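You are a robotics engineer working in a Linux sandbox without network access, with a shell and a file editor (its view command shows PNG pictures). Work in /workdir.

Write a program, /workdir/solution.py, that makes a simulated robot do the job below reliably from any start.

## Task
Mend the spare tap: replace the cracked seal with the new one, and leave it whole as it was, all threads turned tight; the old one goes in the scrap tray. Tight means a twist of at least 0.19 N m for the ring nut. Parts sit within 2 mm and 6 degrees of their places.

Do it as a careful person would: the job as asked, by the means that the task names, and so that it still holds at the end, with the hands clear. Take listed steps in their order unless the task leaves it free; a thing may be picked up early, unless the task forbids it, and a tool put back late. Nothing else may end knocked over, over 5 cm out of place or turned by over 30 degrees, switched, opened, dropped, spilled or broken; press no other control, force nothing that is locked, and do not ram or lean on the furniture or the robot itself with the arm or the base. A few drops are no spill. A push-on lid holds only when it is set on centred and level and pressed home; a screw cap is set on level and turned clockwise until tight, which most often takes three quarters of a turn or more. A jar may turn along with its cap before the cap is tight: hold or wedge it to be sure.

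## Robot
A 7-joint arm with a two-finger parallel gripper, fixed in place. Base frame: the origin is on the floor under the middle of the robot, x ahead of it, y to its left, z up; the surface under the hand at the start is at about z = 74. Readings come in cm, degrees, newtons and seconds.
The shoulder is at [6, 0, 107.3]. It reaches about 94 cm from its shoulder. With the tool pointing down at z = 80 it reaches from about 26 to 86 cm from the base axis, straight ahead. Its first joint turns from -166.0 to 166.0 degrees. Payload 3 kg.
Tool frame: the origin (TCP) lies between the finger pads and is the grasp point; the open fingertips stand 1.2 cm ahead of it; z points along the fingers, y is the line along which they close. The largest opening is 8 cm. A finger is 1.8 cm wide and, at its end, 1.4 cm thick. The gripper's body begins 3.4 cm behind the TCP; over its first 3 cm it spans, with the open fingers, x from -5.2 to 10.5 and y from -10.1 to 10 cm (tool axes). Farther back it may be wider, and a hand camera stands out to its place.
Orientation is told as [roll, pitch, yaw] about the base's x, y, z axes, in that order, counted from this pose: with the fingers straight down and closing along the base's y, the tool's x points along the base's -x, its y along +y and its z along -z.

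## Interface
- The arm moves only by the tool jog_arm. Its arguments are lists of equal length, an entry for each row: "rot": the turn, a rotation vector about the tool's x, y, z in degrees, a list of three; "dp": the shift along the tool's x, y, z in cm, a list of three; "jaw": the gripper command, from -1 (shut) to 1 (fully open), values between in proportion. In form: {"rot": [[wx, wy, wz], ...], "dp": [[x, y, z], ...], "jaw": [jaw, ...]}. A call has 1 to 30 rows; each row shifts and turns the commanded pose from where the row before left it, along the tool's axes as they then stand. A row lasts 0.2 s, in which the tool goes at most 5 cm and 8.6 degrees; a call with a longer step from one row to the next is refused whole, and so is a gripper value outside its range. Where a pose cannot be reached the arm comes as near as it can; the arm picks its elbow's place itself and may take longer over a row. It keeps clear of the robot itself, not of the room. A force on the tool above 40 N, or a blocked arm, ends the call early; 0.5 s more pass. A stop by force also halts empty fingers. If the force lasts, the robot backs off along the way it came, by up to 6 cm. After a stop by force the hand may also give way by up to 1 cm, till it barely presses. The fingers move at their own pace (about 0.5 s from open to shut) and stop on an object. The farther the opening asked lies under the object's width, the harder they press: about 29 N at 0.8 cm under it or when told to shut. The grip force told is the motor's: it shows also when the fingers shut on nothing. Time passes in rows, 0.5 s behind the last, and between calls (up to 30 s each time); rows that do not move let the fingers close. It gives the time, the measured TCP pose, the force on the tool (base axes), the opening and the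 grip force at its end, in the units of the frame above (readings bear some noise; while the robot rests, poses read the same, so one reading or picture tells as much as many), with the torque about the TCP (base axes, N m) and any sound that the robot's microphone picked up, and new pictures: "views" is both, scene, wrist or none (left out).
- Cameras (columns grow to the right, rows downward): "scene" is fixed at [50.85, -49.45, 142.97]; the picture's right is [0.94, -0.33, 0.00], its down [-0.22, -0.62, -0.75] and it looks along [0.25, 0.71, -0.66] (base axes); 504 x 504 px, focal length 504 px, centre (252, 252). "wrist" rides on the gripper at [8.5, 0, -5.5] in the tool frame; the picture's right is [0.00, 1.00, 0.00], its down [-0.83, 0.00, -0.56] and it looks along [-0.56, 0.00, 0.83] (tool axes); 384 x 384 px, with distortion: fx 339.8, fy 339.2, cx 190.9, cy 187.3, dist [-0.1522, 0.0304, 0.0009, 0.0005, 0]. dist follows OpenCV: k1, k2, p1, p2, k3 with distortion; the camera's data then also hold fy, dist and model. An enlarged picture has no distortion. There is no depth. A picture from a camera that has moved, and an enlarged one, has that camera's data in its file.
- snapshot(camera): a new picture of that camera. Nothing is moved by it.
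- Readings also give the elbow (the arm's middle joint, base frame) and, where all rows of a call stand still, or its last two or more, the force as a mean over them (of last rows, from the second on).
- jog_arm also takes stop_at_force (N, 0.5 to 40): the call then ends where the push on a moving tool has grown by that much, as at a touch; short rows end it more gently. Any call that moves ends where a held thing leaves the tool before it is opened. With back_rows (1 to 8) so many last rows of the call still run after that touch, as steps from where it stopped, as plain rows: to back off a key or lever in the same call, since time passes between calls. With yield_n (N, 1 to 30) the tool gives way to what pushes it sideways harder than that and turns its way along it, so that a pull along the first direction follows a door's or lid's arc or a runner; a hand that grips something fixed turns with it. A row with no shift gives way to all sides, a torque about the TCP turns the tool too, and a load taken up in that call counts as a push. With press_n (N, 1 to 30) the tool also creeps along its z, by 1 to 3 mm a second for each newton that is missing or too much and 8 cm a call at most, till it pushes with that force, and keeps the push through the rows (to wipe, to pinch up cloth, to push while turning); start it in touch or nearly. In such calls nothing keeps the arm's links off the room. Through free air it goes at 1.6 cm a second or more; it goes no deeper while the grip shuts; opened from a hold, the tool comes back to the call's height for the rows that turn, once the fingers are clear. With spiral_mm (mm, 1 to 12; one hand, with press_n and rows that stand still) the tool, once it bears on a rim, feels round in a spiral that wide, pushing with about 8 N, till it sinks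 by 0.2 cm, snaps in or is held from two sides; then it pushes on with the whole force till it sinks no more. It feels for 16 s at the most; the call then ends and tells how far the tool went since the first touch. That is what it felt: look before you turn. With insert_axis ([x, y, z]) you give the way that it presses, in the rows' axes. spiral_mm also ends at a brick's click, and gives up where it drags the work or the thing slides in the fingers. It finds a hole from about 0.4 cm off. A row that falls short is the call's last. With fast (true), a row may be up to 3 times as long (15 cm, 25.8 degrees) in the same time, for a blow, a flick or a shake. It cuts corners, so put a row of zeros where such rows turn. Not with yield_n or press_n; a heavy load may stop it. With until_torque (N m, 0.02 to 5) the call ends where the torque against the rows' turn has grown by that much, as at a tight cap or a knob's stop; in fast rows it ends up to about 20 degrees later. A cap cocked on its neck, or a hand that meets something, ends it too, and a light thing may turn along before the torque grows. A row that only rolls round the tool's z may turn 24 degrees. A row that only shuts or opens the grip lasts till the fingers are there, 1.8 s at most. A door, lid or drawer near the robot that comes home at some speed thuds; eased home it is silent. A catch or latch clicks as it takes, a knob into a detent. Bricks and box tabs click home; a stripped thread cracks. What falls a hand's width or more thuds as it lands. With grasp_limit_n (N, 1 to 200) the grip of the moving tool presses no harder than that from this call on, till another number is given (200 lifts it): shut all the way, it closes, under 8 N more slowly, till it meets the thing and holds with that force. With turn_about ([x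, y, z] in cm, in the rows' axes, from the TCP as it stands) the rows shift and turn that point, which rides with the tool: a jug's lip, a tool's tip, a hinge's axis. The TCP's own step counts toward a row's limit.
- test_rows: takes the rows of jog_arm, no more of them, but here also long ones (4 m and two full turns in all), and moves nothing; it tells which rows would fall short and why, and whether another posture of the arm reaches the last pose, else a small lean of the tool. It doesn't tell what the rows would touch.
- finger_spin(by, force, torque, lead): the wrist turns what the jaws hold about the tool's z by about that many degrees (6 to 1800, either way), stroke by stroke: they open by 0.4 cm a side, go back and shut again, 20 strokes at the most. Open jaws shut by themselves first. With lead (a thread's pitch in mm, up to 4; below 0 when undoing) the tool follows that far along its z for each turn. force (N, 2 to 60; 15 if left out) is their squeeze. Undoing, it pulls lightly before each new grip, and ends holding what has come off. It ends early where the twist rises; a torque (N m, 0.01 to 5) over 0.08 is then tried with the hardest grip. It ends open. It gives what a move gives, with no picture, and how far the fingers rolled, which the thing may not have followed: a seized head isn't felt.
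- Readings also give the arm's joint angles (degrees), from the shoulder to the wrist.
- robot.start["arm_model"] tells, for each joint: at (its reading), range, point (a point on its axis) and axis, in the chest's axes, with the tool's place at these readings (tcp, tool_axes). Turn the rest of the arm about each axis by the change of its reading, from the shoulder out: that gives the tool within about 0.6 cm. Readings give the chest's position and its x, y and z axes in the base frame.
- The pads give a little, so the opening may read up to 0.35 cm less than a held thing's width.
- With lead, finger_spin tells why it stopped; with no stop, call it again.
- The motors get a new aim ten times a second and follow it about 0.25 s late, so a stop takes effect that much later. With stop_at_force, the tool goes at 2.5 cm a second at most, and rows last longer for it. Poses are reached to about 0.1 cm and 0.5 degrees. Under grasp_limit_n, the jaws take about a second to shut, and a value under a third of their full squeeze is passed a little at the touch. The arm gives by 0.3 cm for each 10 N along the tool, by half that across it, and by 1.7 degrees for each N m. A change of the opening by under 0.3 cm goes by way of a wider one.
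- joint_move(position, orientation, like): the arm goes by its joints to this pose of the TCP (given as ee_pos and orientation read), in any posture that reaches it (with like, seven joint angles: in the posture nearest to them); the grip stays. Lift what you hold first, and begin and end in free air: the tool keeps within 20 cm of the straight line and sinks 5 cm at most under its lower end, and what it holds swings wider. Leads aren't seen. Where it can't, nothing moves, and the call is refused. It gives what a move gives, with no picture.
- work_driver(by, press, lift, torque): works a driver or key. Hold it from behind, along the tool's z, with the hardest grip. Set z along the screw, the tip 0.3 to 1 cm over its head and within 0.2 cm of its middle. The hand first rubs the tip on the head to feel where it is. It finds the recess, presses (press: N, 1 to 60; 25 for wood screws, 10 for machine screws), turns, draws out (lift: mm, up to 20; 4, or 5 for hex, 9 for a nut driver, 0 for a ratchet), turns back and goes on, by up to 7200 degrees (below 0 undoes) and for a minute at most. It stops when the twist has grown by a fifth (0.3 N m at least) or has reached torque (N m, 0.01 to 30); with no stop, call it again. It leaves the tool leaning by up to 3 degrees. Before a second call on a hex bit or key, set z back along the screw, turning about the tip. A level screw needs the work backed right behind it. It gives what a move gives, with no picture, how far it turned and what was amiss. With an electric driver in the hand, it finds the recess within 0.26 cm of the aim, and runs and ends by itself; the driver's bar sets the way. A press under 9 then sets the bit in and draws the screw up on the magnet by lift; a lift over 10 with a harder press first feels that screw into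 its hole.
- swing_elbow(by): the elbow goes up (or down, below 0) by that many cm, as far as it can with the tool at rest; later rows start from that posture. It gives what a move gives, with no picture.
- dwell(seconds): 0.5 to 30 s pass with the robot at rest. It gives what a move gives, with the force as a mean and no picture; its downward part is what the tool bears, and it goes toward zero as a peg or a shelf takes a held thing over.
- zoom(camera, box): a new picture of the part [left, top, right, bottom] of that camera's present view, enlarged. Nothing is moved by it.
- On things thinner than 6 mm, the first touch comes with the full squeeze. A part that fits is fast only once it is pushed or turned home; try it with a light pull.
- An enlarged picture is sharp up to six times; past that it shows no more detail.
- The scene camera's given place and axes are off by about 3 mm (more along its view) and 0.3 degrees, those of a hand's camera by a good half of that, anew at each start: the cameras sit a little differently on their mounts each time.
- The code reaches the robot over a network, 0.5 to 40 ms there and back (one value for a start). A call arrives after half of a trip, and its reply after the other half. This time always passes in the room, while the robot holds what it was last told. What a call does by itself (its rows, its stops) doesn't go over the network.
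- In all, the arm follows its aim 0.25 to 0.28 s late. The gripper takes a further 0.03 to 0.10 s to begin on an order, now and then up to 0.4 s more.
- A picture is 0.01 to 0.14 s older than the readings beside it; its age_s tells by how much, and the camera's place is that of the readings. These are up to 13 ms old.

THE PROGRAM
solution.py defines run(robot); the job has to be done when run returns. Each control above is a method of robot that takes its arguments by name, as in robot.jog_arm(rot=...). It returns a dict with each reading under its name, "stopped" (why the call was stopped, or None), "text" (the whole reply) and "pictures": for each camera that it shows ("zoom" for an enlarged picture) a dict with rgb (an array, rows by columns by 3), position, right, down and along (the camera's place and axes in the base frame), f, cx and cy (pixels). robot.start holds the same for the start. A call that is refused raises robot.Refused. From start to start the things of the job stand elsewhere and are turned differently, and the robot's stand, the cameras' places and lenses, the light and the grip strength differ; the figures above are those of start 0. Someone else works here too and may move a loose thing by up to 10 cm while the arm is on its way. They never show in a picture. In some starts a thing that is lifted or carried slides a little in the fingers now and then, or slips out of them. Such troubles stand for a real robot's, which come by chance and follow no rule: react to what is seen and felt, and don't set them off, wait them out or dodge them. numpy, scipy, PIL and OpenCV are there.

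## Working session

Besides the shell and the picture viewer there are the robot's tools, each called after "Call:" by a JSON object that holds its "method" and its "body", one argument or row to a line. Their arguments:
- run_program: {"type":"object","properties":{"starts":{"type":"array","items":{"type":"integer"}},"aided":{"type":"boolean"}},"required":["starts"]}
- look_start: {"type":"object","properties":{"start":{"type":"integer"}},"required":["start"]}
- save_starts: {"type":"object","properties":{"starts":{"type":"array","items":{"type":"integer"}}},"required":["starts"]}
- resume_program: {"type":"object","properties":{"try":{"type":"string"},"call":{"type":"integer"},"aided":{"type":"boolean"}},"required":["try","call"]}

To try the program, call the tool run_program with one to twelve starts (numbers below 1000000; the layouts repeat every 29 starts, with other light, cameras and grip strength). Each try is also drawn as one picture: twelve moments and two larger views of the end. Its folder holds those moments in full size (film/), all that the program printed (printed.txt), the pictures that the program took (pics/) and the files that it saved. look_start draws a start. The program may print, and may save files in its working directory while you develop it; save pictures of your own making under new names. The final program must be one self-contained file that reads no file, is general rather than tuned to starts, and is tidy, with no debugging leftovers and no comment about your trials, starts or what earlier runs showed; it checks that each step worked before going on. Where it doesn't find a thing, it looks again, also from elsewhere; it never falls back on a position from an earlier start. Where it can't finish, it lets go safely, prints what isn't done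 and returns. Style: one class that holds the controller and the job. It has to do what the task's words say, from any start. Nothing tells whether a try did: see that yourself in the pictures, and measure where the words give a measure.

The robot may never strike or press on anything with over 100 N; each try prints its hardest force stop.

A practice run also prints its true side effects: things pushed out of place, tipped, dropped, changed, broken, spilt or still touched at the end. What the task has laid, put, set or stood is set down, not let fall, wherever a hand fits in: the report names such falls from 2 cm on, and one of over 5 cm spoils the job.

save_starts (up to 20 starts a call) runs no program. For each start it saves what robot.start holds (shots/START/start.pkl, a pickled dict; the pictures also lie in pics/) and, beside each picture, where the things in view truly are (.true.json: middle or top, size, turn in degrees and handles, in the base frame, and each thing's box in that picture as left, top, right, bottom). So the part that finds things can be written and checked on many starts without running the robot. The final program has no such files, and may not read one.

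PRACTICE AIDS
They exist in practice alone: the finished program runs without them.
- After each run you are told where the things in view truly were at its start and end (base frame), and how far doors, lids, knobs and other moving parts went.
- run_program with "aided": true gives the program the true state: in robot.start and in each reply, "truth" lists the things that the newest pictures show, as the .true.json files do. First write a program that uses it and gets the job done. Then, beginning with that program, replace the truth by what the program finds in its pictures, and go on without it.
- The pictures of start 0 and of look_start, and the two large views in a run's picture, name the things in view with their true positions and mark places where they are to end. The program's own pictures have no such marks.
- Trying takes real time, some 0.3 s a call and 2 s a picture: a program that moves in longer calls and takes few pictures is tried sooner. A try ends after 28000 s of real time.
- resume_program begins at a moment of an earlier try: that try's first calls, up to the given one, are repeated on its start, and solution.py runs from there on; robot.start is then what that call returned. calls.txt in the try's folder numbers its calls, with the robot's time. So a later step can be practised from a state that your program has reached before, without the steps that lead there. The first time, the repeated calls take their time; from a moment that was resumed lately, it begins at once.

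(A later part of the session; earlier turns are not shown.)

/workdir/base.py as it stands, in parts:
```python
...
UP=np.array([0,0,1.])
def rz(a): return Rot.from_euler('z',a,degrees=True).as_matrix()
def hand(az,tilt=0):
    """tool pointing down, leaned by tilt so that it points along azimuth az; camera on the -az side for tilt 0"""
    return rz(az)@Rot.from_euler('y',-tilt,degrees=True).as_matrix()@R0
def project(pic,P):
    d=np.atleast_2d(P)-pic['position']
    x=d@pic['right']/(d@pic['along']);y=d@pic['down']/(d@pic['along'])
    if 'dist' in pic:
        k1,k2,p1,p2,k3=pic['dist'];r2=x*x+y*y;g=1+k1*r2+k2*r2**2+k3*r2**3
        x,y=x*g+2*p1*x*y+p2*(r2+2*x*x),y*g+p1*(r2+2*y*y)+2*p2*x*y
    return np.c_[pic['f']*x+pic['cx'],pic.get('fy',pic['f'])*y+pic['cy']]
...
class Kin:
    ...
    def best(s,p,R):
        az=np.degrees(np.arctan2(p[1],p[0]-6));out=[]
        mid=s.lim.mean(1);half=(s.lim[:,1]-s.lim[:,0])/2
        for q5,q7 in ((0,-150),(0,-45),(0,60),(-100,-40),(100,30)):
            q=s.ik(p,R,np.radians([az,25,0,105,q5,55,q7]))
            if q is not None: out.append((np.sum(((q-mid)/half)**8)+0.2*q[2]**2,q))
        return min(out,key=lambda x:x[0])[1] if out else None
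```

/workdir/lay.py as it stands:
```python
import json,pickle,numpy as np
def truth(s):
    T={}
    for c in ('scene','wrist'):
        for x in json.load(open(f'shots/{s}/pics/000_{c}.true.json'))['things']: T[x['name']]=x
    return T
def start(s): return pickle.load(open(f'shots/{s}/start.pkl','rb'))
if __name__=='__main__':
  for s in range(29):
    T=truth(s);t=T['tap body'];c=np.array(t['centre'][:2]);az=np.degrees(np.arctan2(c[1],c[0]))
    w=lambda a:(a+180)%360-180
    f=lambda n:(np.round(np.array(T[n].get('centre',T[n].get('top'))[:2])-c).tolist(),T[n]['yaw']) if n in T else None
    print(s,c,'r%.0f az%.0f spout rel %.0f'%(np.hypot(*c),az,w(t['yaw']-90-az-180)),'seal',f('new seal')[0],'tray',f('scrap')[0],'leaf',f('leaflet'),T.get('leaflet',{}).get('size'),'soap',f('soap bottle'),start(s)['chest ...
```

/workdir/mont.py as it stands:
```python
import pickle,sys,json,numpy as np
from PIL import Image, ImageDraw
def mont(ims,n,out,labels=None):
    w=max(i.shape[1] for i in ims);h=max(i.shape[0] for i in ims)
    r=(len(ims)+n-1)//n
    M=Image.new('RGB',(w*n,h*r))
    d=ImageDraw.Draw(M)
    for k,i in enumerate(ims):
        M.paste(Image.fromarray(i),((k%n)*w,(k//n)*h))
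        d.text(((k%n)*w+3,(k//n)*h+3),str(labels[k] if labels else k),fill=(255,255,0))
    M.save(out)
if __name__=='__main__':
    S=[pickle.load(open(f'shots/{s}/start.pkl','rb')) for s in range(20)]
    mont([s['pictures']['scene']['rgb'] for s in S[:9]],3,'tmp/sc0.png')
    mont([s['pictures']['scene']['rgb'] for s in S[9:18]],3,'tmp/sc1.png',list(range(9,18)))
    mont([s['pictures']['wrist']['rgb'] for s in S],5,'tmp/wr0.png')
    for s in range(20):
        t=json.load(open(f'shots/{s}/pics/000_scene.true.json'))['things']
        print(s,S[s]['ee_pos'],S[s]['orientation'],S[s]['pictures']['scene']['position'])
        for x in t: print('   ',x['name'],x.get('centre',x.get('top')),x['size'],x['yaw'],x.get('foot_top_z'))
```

View /workdir/tmp/a.png

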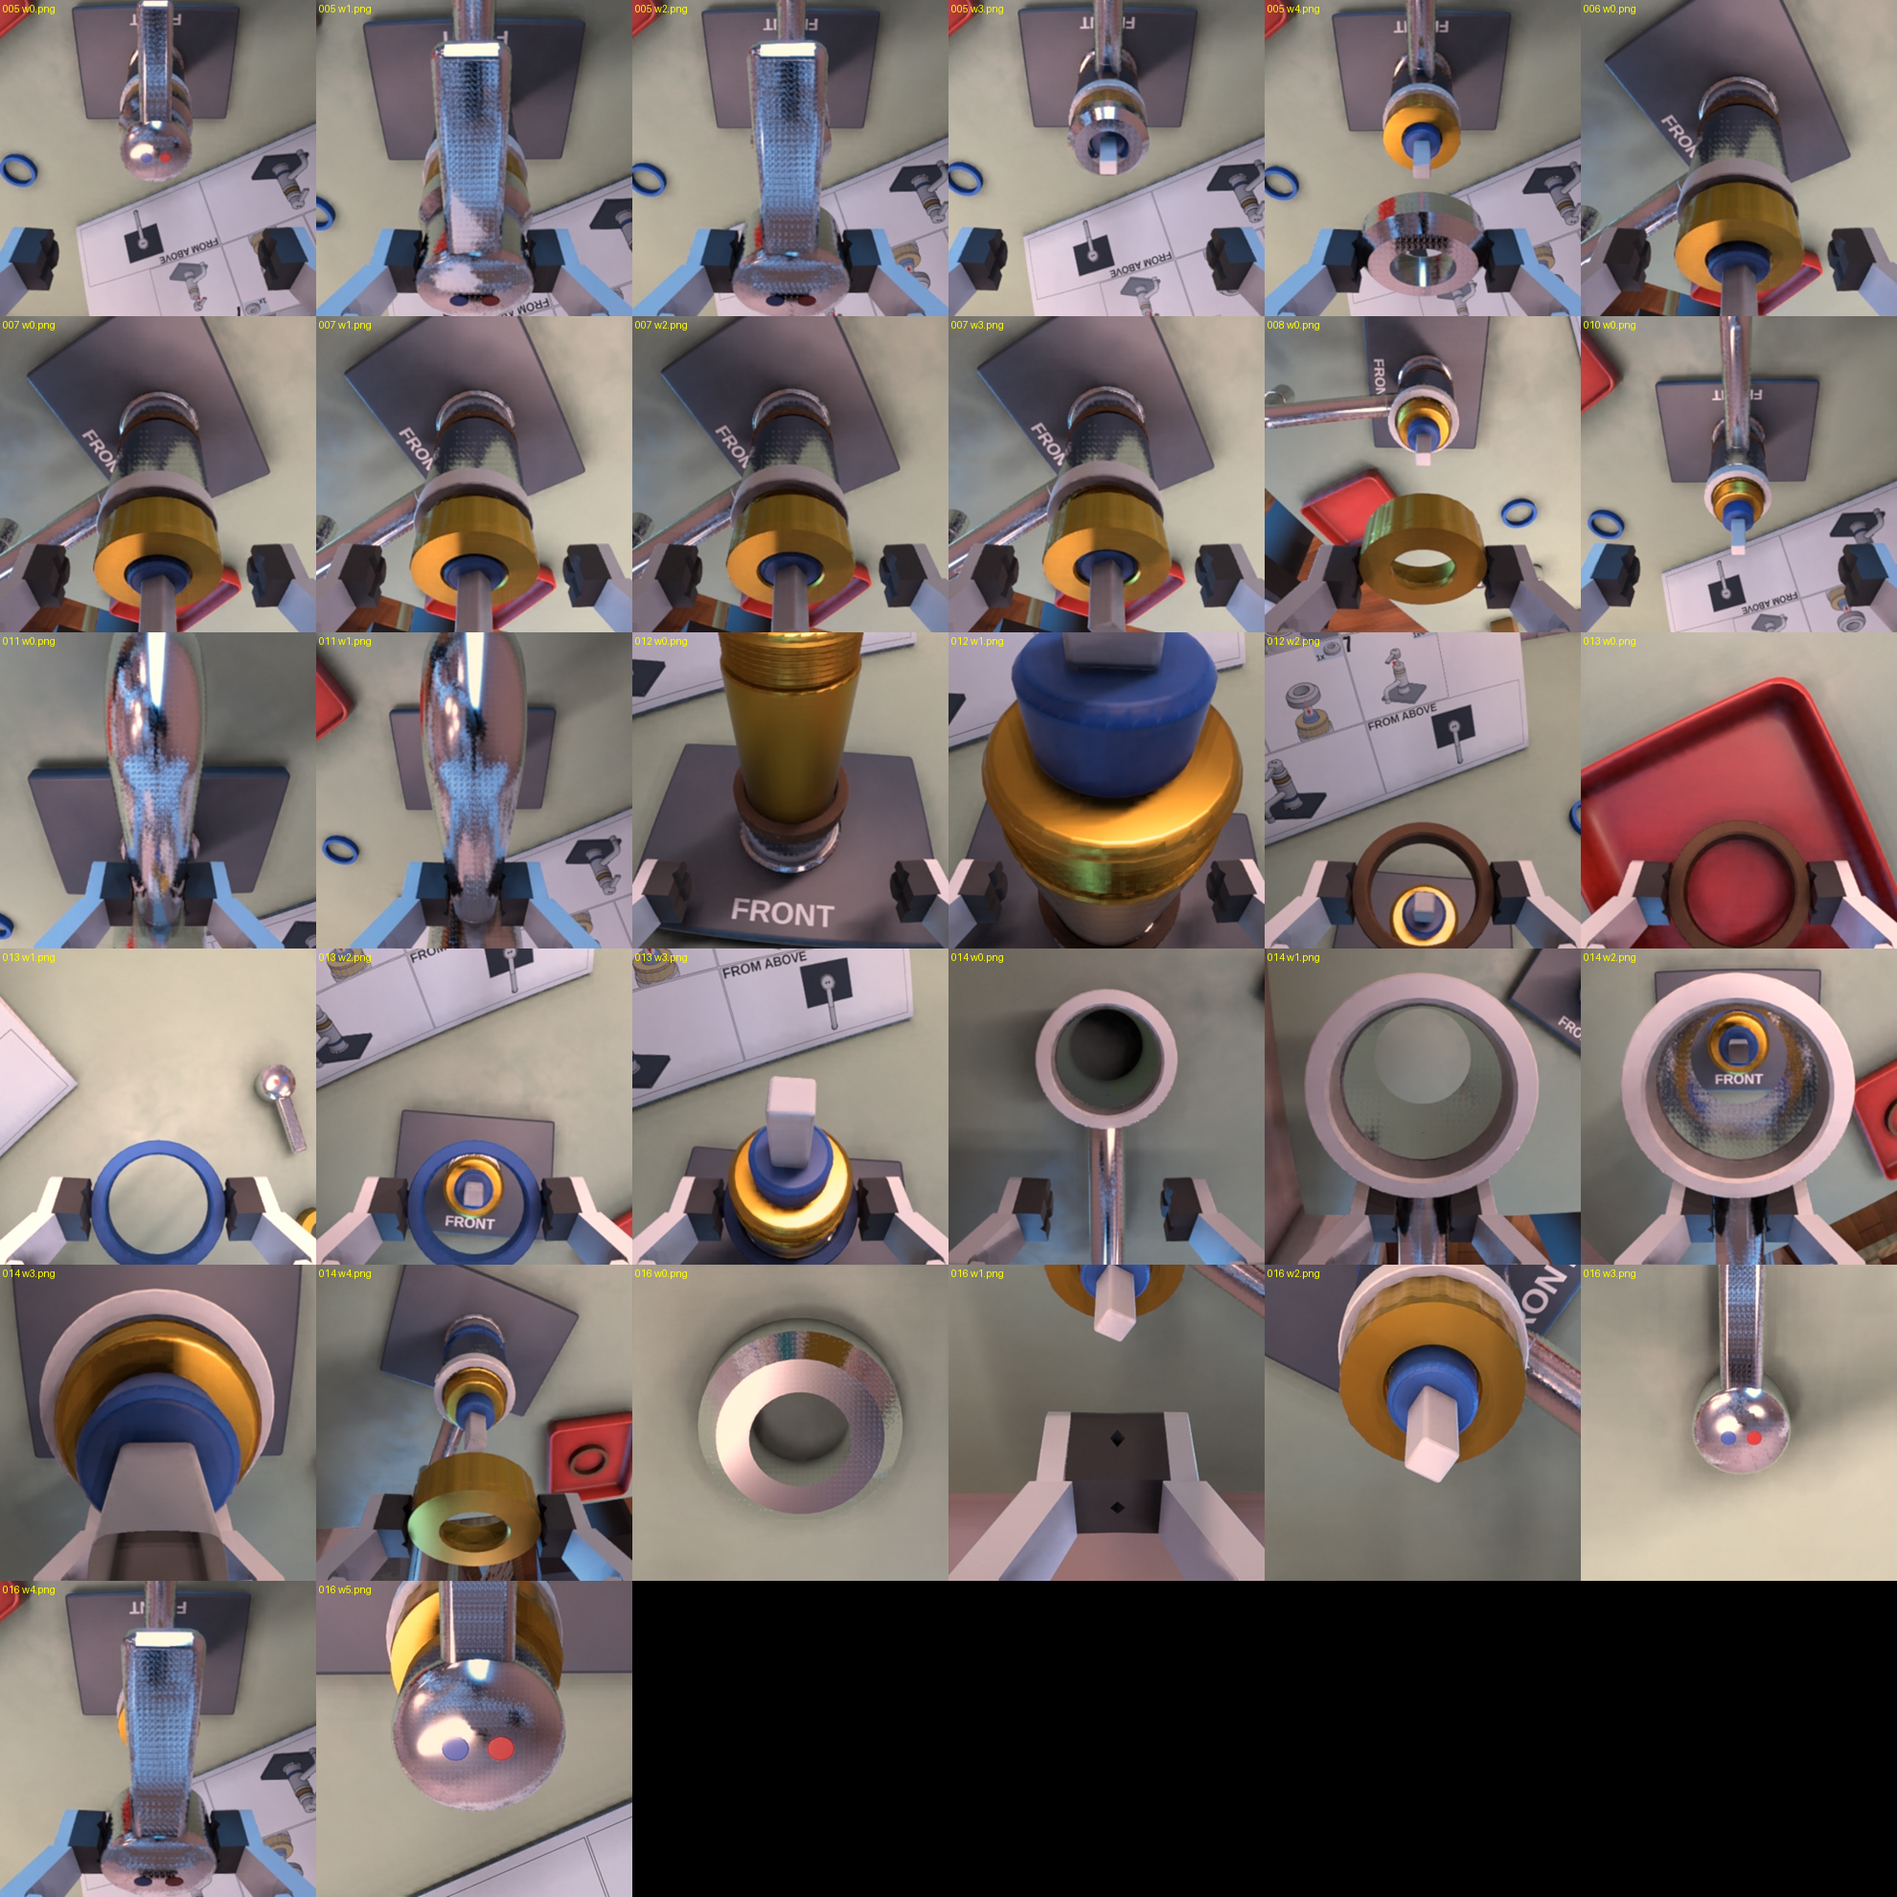

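```bash
cd /workdir && cat > t5.py <<'E'
from lay import *
from base import *
import json
mid=None
for s in range(29):
    T=truth(s);st=start(s);K=Kin(st);t=T['tap body'];A=np.array(t['centre'][:2]+[0]);ph=t['yaw']-90
    rad=np.degrees(np.arctan2(A[1],A[0]-6));e=np.array(st['ee_pos'])
    seen=[c for c in ('scene','wrist') if any(x['name']=='tap body' for x in json.load(open(f'shots/{s}/pics/000_{c}.true.json'))['things'])]
    def m(p,R):
        q=K.best(p,R)
        if q is None: return None
        return int(np.degrees(np.minimum(q-K.lim[:,0],K.lim[:,1]-q).min())),int(np.degrees(q[2])),int(np.degrees(q[6]))
    u=rz(ph)[:,0]
    print(s,'r%.0f'%np.hypot(A[0]-6,A[1]),'rad%.0f'%rad,'hand az%.0f r%.0f z%.0f'%(np.degrees(np.arctan2(e[1],e[0]-6))-rad,np.hypot(e[0]-6,e[1]),e[2]),st['orientation'],len(seen),'ph%.0f'%((ph-rad)%360),
      'spout',m(A+5*u+UP*83.3,hand(ph,-16)),m(A+5*u+UP*96,hand(ph,-16)),'lever',m(A+UP*90.4,hand(ph+180)),m(A+UP*97,hand(ph+180)))
print(np.degrees(K.lim),np.degrees(K.at),K.pt,K.ax,K.tcp)
E
python3 t5.py; grep -n -i refus runs/017_start7/printed.txt; grep joint_move runs/017_start7/calls.txt | cut -c1-260; head -8 runs/017_start0/calls.txt | cut -c1-200
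```

```text
0 r76 rad21 hand az3 r47 z107 [0.0, 0.0, 0.0] 2 ph210 spout (18, 43, -190) (13, 50, -195) lever (49, 0, -29) (53, 0, -29)
1 r66 rad24 hand az-36 r33 z113 [0.0, 0.0, 0.0] 2 ph125 spout (60, 0, -95) (60, 1, -103) lever (66, -5, 52) (65, -4, 53)
2 r69 rad7 hand az-48 r44 z104 [0.0, 0.0, 0.0] 2 ph170 spout (50, 13, -145) (49, 10, -159) lever (63, 1, 10) (68, 1, 10)
3 r61 rad17 hand az-26 r41 z105 [0.0, 0.0, 0.0] 2 ph229 spout (30, -15, 88) (13, -15, 105) lever (60, 0, -49) (62, 0, -49)
4 r64 rad18 hand az16 r36 z114 [0.0, 0.0, 0.0] 2 ph125 spout (55, 0, -93) (55, 0, -102) lever (66, -4, 52) (65, -3, 53)
5 r65 rad18 hand az17 r44 z104 [0.0, 0.0, 0.0] 2 ph107 spout (64, 0, -79) (67, 0, -85) lever (49, -9, 69) (47, -7, 71)
6 r71 rad3 hand az35 r42 z107 [0.0, 0.0, -0.1] 2 ph145 spout (58, 2, -119) (64, 2, -128) lever (60, 0, 35) (65, 0, 35)
7 r70 rad88 hand az21 r50 z114 [0.0, 0.0, 0.0] 2 ph82 spout (51, 5, -61) (61, 4, -66) lever (28, -15, 90) (26, -13, 92)
8 r65 rad44 hand az6 r44 z108 [0.0, 0.0, 0.0] 2 ph125 spout (59, 0, -94) (59, 1, -102) lever (65, -5, 53) (64, -4, 54)
9 r65 rad20 hand az40 r46 z114 [0.0, 0.0, -0.1] 2 ph178 spout (45, 17, -153) (35, 13, -173) lever (68, -1, 0) (71, -1, 1)
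10 r67 rad9 hand az14 r49 z104 [0.0, 0.0, 0.0] 2 ph200 spout (32, 36, -176) (17, 47, -191) lever (67, 0, -20) (72, 0, -20)
11 r67 rad81 hand az32 r51 z108 [0.0, 0.0, 0.0] 2 ph85 spout (57, 4, -61) (68, 3, -67) lever (30, -14, 88) (28, -12, 90)
12 r68 rad19 hand az-10 r46 z104 [0.0, 0.0, 0.0] 2 ph200 spout (32, 36, -176) (18, 45, -190) lever (65, 0, -20) (70, 0, -19)
13 r67 rad11 hand az-41 r43 z110 [0.0, 0.0, 0.0] 2 ph162 spout (48, 5, -137) (51, 4, -149) lever (67, 1, 18) (73, 1, 18)
14 r62 rad30 hand az-22 r34 z111 [0.0, 0.0, 0.0] 2 ph192 spout (42, 29, -166) (13, 26, -195) lever (62, -1, -12) (64, 0, -12)
15 r74 rad47 hand az-50 r34 z112 [0.0, 0.0, 0.0] 2 ph167 spout (56, 13, -144) (53, 10, -155) lever (53, 1, 13) (57, 1, 13)
16 r59 rad17 hand az-27 r38 z106 [0.0, 0.0, 0.0] 2 ph113 spout (50, 0, -79) (50, 0, -89) lever (54, -6, 64) (53, -5, 65)
17 r71 rad11 hand az-28 r36 z104 [0.0, 0.0, 0.0] 2 ph184 spout (45, 22, -163) (32, 21, -176) lever (59, -1, -4) (63, -1, -4)
18 r67 rad21 hand az-15 r39 z114 [0.0, 0.0, 0.0] 2 ph103 spout (61, 0, -78) (73, 0, -83) lever (46, -9, 72) (44, -8, 74)
19 r67 rad10 hand az43 r45 z114 [0.0, 0.0, 0.0] 2 ph159 spout (50, 5, -133) (53, 4, -145) lever (66, 1, 21) (71, 0, 21)
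20 r63 rad18 hand az-23 r49 z109 [0.0, 0.0, 0.0] 2 ph166 spout (44, 10, -135) (42, 6, -155) lever (63, 1, 14) (65, 1, 13)
21 r72 rad-2 hand az-17 r33 z110 [0.0, 0.0, -0.1] 2 ph183 spout (46, 21, -162) (33, 20, -175) lever (59, -1, -3) (63, -1, -3)
22 r66 rad17 hand az6 r50 z105 [0.0, 0.0, 0.0] 2 ph164 spout (49, 10, -135) (51, 7, -151) lever (68, 1, 16) (73, 1, 16)
23 r66 rad60 hand az28 r47 z111 [0.0, 0.0, 0.0] 2 ph147 spout (53, 2, -117) (53, 2, -128) lever (69, 0, 33) (74, 0, 33)
24 r62 rad21 hand az1 r33 z109 [0.0, 0.0, 0.0] 2 ph75 spout (63, 0, -53) (72, 0, -57) lever (22, -22, 96) (18, -18, 100)
25 r79 rad21 hand az48 r42 z108 [0.0, 0.0, 0.0] 2 ph149 spout (52, 4, -130) (64, 3, -135) lever (40, 0, 31) (41, 0, 31)
26 r62 rad21 hand az43 r53 z112 [0.0, 0.0, 0.0] 2 ph133 spout (49, 0, -99) (49, 1, -110) lever (62, -3, 45) (64, -3, 46)
27 r66 rad17 hand az-14 r36 z112 [0.0, 0.0, 0.0] 2 ph162 spout (47, 5, -136) (49, 4, -150) lever (69, 1, 18) (73, 1, 17)
28 r69 rad75 hand az29 r50 z114 [0.0, 0.0, 0.0] 2 ph131 spout (63, 1, -102) (65, 2, -110) lever (63, 0, 49) (68, 0, 49)
[[-164.  164.]
 [ -99.   99.]
 [-164.  164.]
 [   6.  174.]
 [-164.  164.]
 [ -33.  179.]
 [-209.  119.]] [ 47.6  -17.4   51.22 119.8   14.19  71.84  92.98] [[  6.    -0.01 107.3 ]
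 [  6.    -0.01 107.3 ]
 [ -0.37  -6.99 137.45]
 [ -1.8    0.99 139.  ]
 [ -5.85  39.81 134.63]
 [ -5.85  39.81 134.63]
 [ -6.31  48.6  123.93]] [[ 0.    0.    1.  ]
 [-0.74  0.67  0.  ]
 [-0.2  -0.22  0.95]
 [-0.96 -0.13 -0.23]
 [-0.05  0.95 -0.31]
 [-1.   -0.05 -0.  ]
 [ 0.    0.   -1.  ]] [ -6.31  48.6  113.93]
1:refused it found no way there; nothing moved
2 4.2 s joint_move
4 6.0 s joint_move
8 8.7 s joint_move
26 29.9 s joint_move
50 54.2 s joint_move
1 1.0 s jog_arm
2 2.9 s joint_move
3 2.9 s snapshot
4 4.8 s joint_move
5 4.8 s snapshot
6 6.7 s joint_move
7 6.7 s snapshot
8 6.8 s snapshot
```

```bash
cd /workdir && cat > t6.py <<'E'
from lay import *
from base import *
from mont import mont
ims=[]
for s in range(29):
    st=start(s);T=truth(s);row=[]
    for c in ('scene','wrist'):
        p=st['pictures'][c];f=np.log(cv2.GaussianBlur(p['rgb'].astype(np.float32),(0,0),1.5)+4)
        n=np.array(T['new seal']['centre']);a=np.linspace(0,6.28,20);P=n+np.c_[4*np.cos(a),4*np.sin(a),-.5+0*a];uv=project(p,P).round().astype(int)
        ok=(uv>=0).all(1)&(uv<len(f)).all(1)&(((P-p['position'])@p['along'])>0)
        if ok.sum()>10:
            v=np.median(f[uv[ok,1],uv[ok,0]],0);row.append('%s gi %.2f r-b %.2f g %3.0f'%(c[0],v[1]-(v[0]+v[2])/2,v[0]-v[2],np.exp(v[1])))
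        if c=='wrist': ims.append(cv2.resize(p['rgb'],(250,250)))
    print(s,row)
mont(ims,8,'tmp/a.png')
E
python3 t6.py
```

```text
0 ['s gi 0.09 r-b -0.11 g 159']
1 ['s gi 0.05 r-b -0.15 g 183', 'w gi 0.03 r-b 0.13 g 180']
2 ['s gi 0.08 r-b -0.11 g 128', 'w gi 0.09 r-b -0.14 g 135']
3 ['s gi 0.07 r-b -0.14 g 125', 'w gi 0.06 r-b -0.11 g 144']
4 ['s gi 0.09 r-b -0.22 g 150', 'w gi 0.08 r-b -0.19 g 146']
5 ['s gi 0.08 r-b -0.22 g 142']
6 ['s gi 0.09 r-b -0.29 g 129', 'w gi 0.09 r-b -0.23 g  76']
7 ['s gi 0.10 r-b -0.16 g 168', 'w gi 0.10 r-b -0.10 g 137']
8 ['s gi 0.06 r-b -0.14 g 149', 'w gi 0.05 r-b -0.04 g 125']
9 ['s gi 0.08 r-b -0.23 g 159']
10 ['s gi 0.05 r-b -0.34 g 134']
11 ['s gi 0.09 r-b -0.14 g 170', 'w gi 0.09 r-b -0.17 g 172']
12 ['s gi 0.03 r-b -0.31 g 116', 'w gi 0.05 r-b -0.17 g 122']
13 ['s gi 0.07 r-b -0.22 g 134', 'w gi 0.08 r-b -0.28 g 147']
14 ['s gi 0.07 r-b -0.27 g 138', 'w gi 0.07 r-b -0.20 g 131']
15 ['s gi 0.10 r-b -0.07 g 165']
16 ['s gi 0.11 r-b -0.21 g 143', 'w gi 0.11 r-b -0.20 g 150']
17 ['s gi 0.08 r-b -0.29 g 150', 'w gi 0.07 r-b -0.28 g 118']
18 ['s gi 0.08 r-b -0.17 g 141', 'w gi 0.10 r-b -0.08 g 157']
19 ['s gi 0.06 r-b -0.19 g 165']
20 ['s gi 0.09 r-b -0.13 g 162', 'w gi 0.08 r-b 0.06 g 163']
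21 ['s gi 0.08 r-b -0.24 g 139', 'w gi 0.08 r-b -0.22 g 159']
22 ['s gi 0.07 r-b -0.13 g 126']
23 ['s gi 0.07 r-b -0.07 g 194', 'w gi 0.09 r-b 0.03 g 193']
24 ['s gi 0.08 r-b -0.08 g 146', 'w gi 0.09 r-b -0.09 g 145']
25 ['s gi 0.09 r-b -0.15 g 158']
26 ['s gi 0.03 r-b -0.10 g 166']
27 ['s gi 0.06 r-b -0.18 g 105', 'w gi 0.06 r-b -0.05 g 125']
28 ['s gi 0.06 r-b -0.07 g 142', 'w gi -0.04 r-b -0.08 g 142']
```

View /workdir/tmp/a.png

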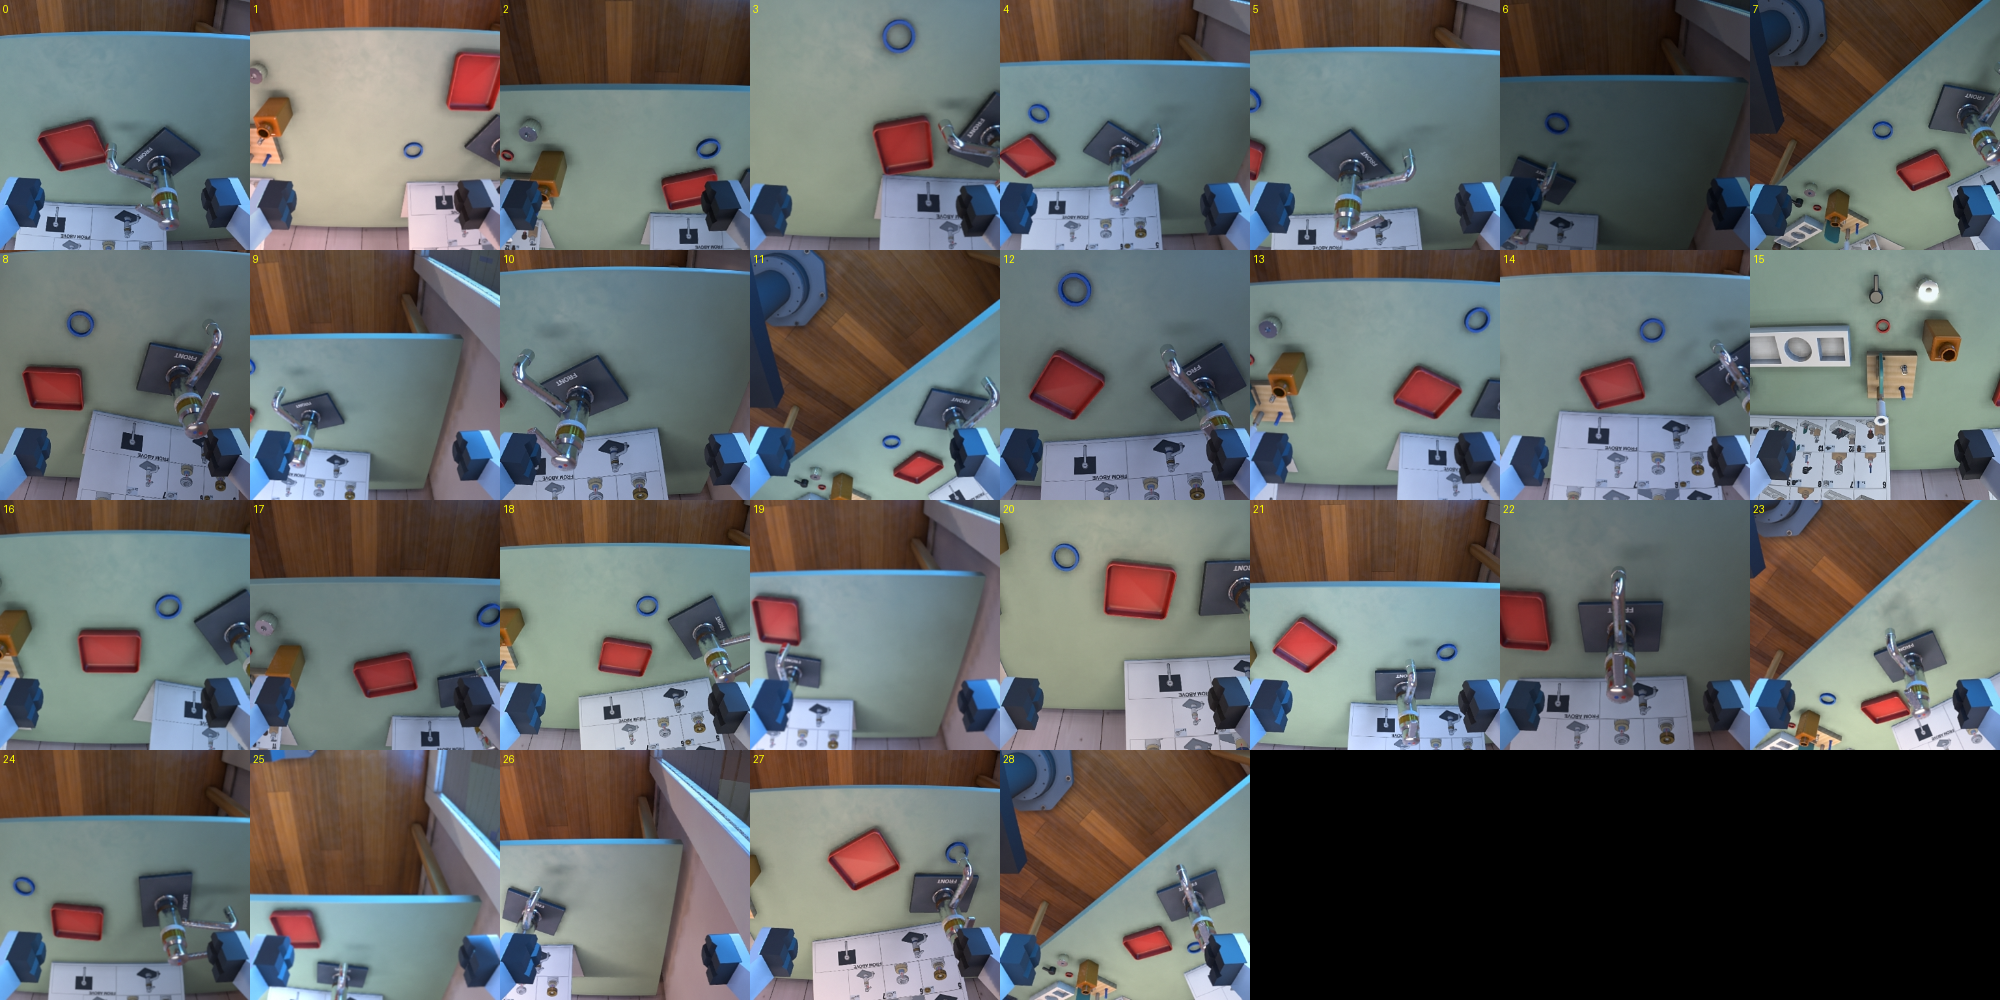

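```bash
cd /workdir
cat > t7.py <<'E'
from lay import *
from base import *
from mont import mont
import time
def logs(rgb,s): return np.log(cv2.GaussianBlur(rgb.astype(np.float32),(0,0),s)+8)
def table_mask(rgb):
    L=logs(rgb,1.5)
    g=np.sqrt(cv2.Sobel(L,-1,1,0)**2+cv2.Sobel(L,-1,0,1)**2)/8
    C=L[...,1]-(L[...,0]+L[...,2])/2
    gc=np.hypot(cv2.Sobel(C,-1,1,0),cv2.Sobel(C,-1,0,1))/8
    smooth=(g.max(2)<0.02)&(gc<0.008)
    n,lab,st,_=cv2.connectedComponentsWithStats(cv2.morphologyEx(smooth.astype(np.uint8),cv2.MORPH_OPEN,np.ones((3,3))),connectivity=4)
    area=st[:,4].astype(float);area[0]=0;gi=np.bincount(lab.ravel(),C.ravel())/np.maximum(st[:,4],1)
    big=np.flatnonzero(area>0.01*lab.size);ref=big[np.argmax(gi[big]+0.015*np.log(area[big]))]
    keep=(area>60)&(gi>gi[ref]-0.04)
    return keep[lab]&(C>gi[ref]-0.075),gi[ref]
if __name__=='__main__':
  for c in ('scene','wrist'):
    ims=[]
    for s in range(29):
        p=start(s)['pictures'][c];m,g=table_mask(p['rgb']);im=p['rgb'].copy();im[m]=im[m]//2+np.array([0,127,0],np.uint8)
        ims.append(cv2.resize(im,(250,250),interpolation=cv2.INTER_AREA))
    mont(ims,8,'tmp/%s.png'%('a' if c=='scene' else 'b'))
E
python3 t7.py
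```

```text
(no output)
```

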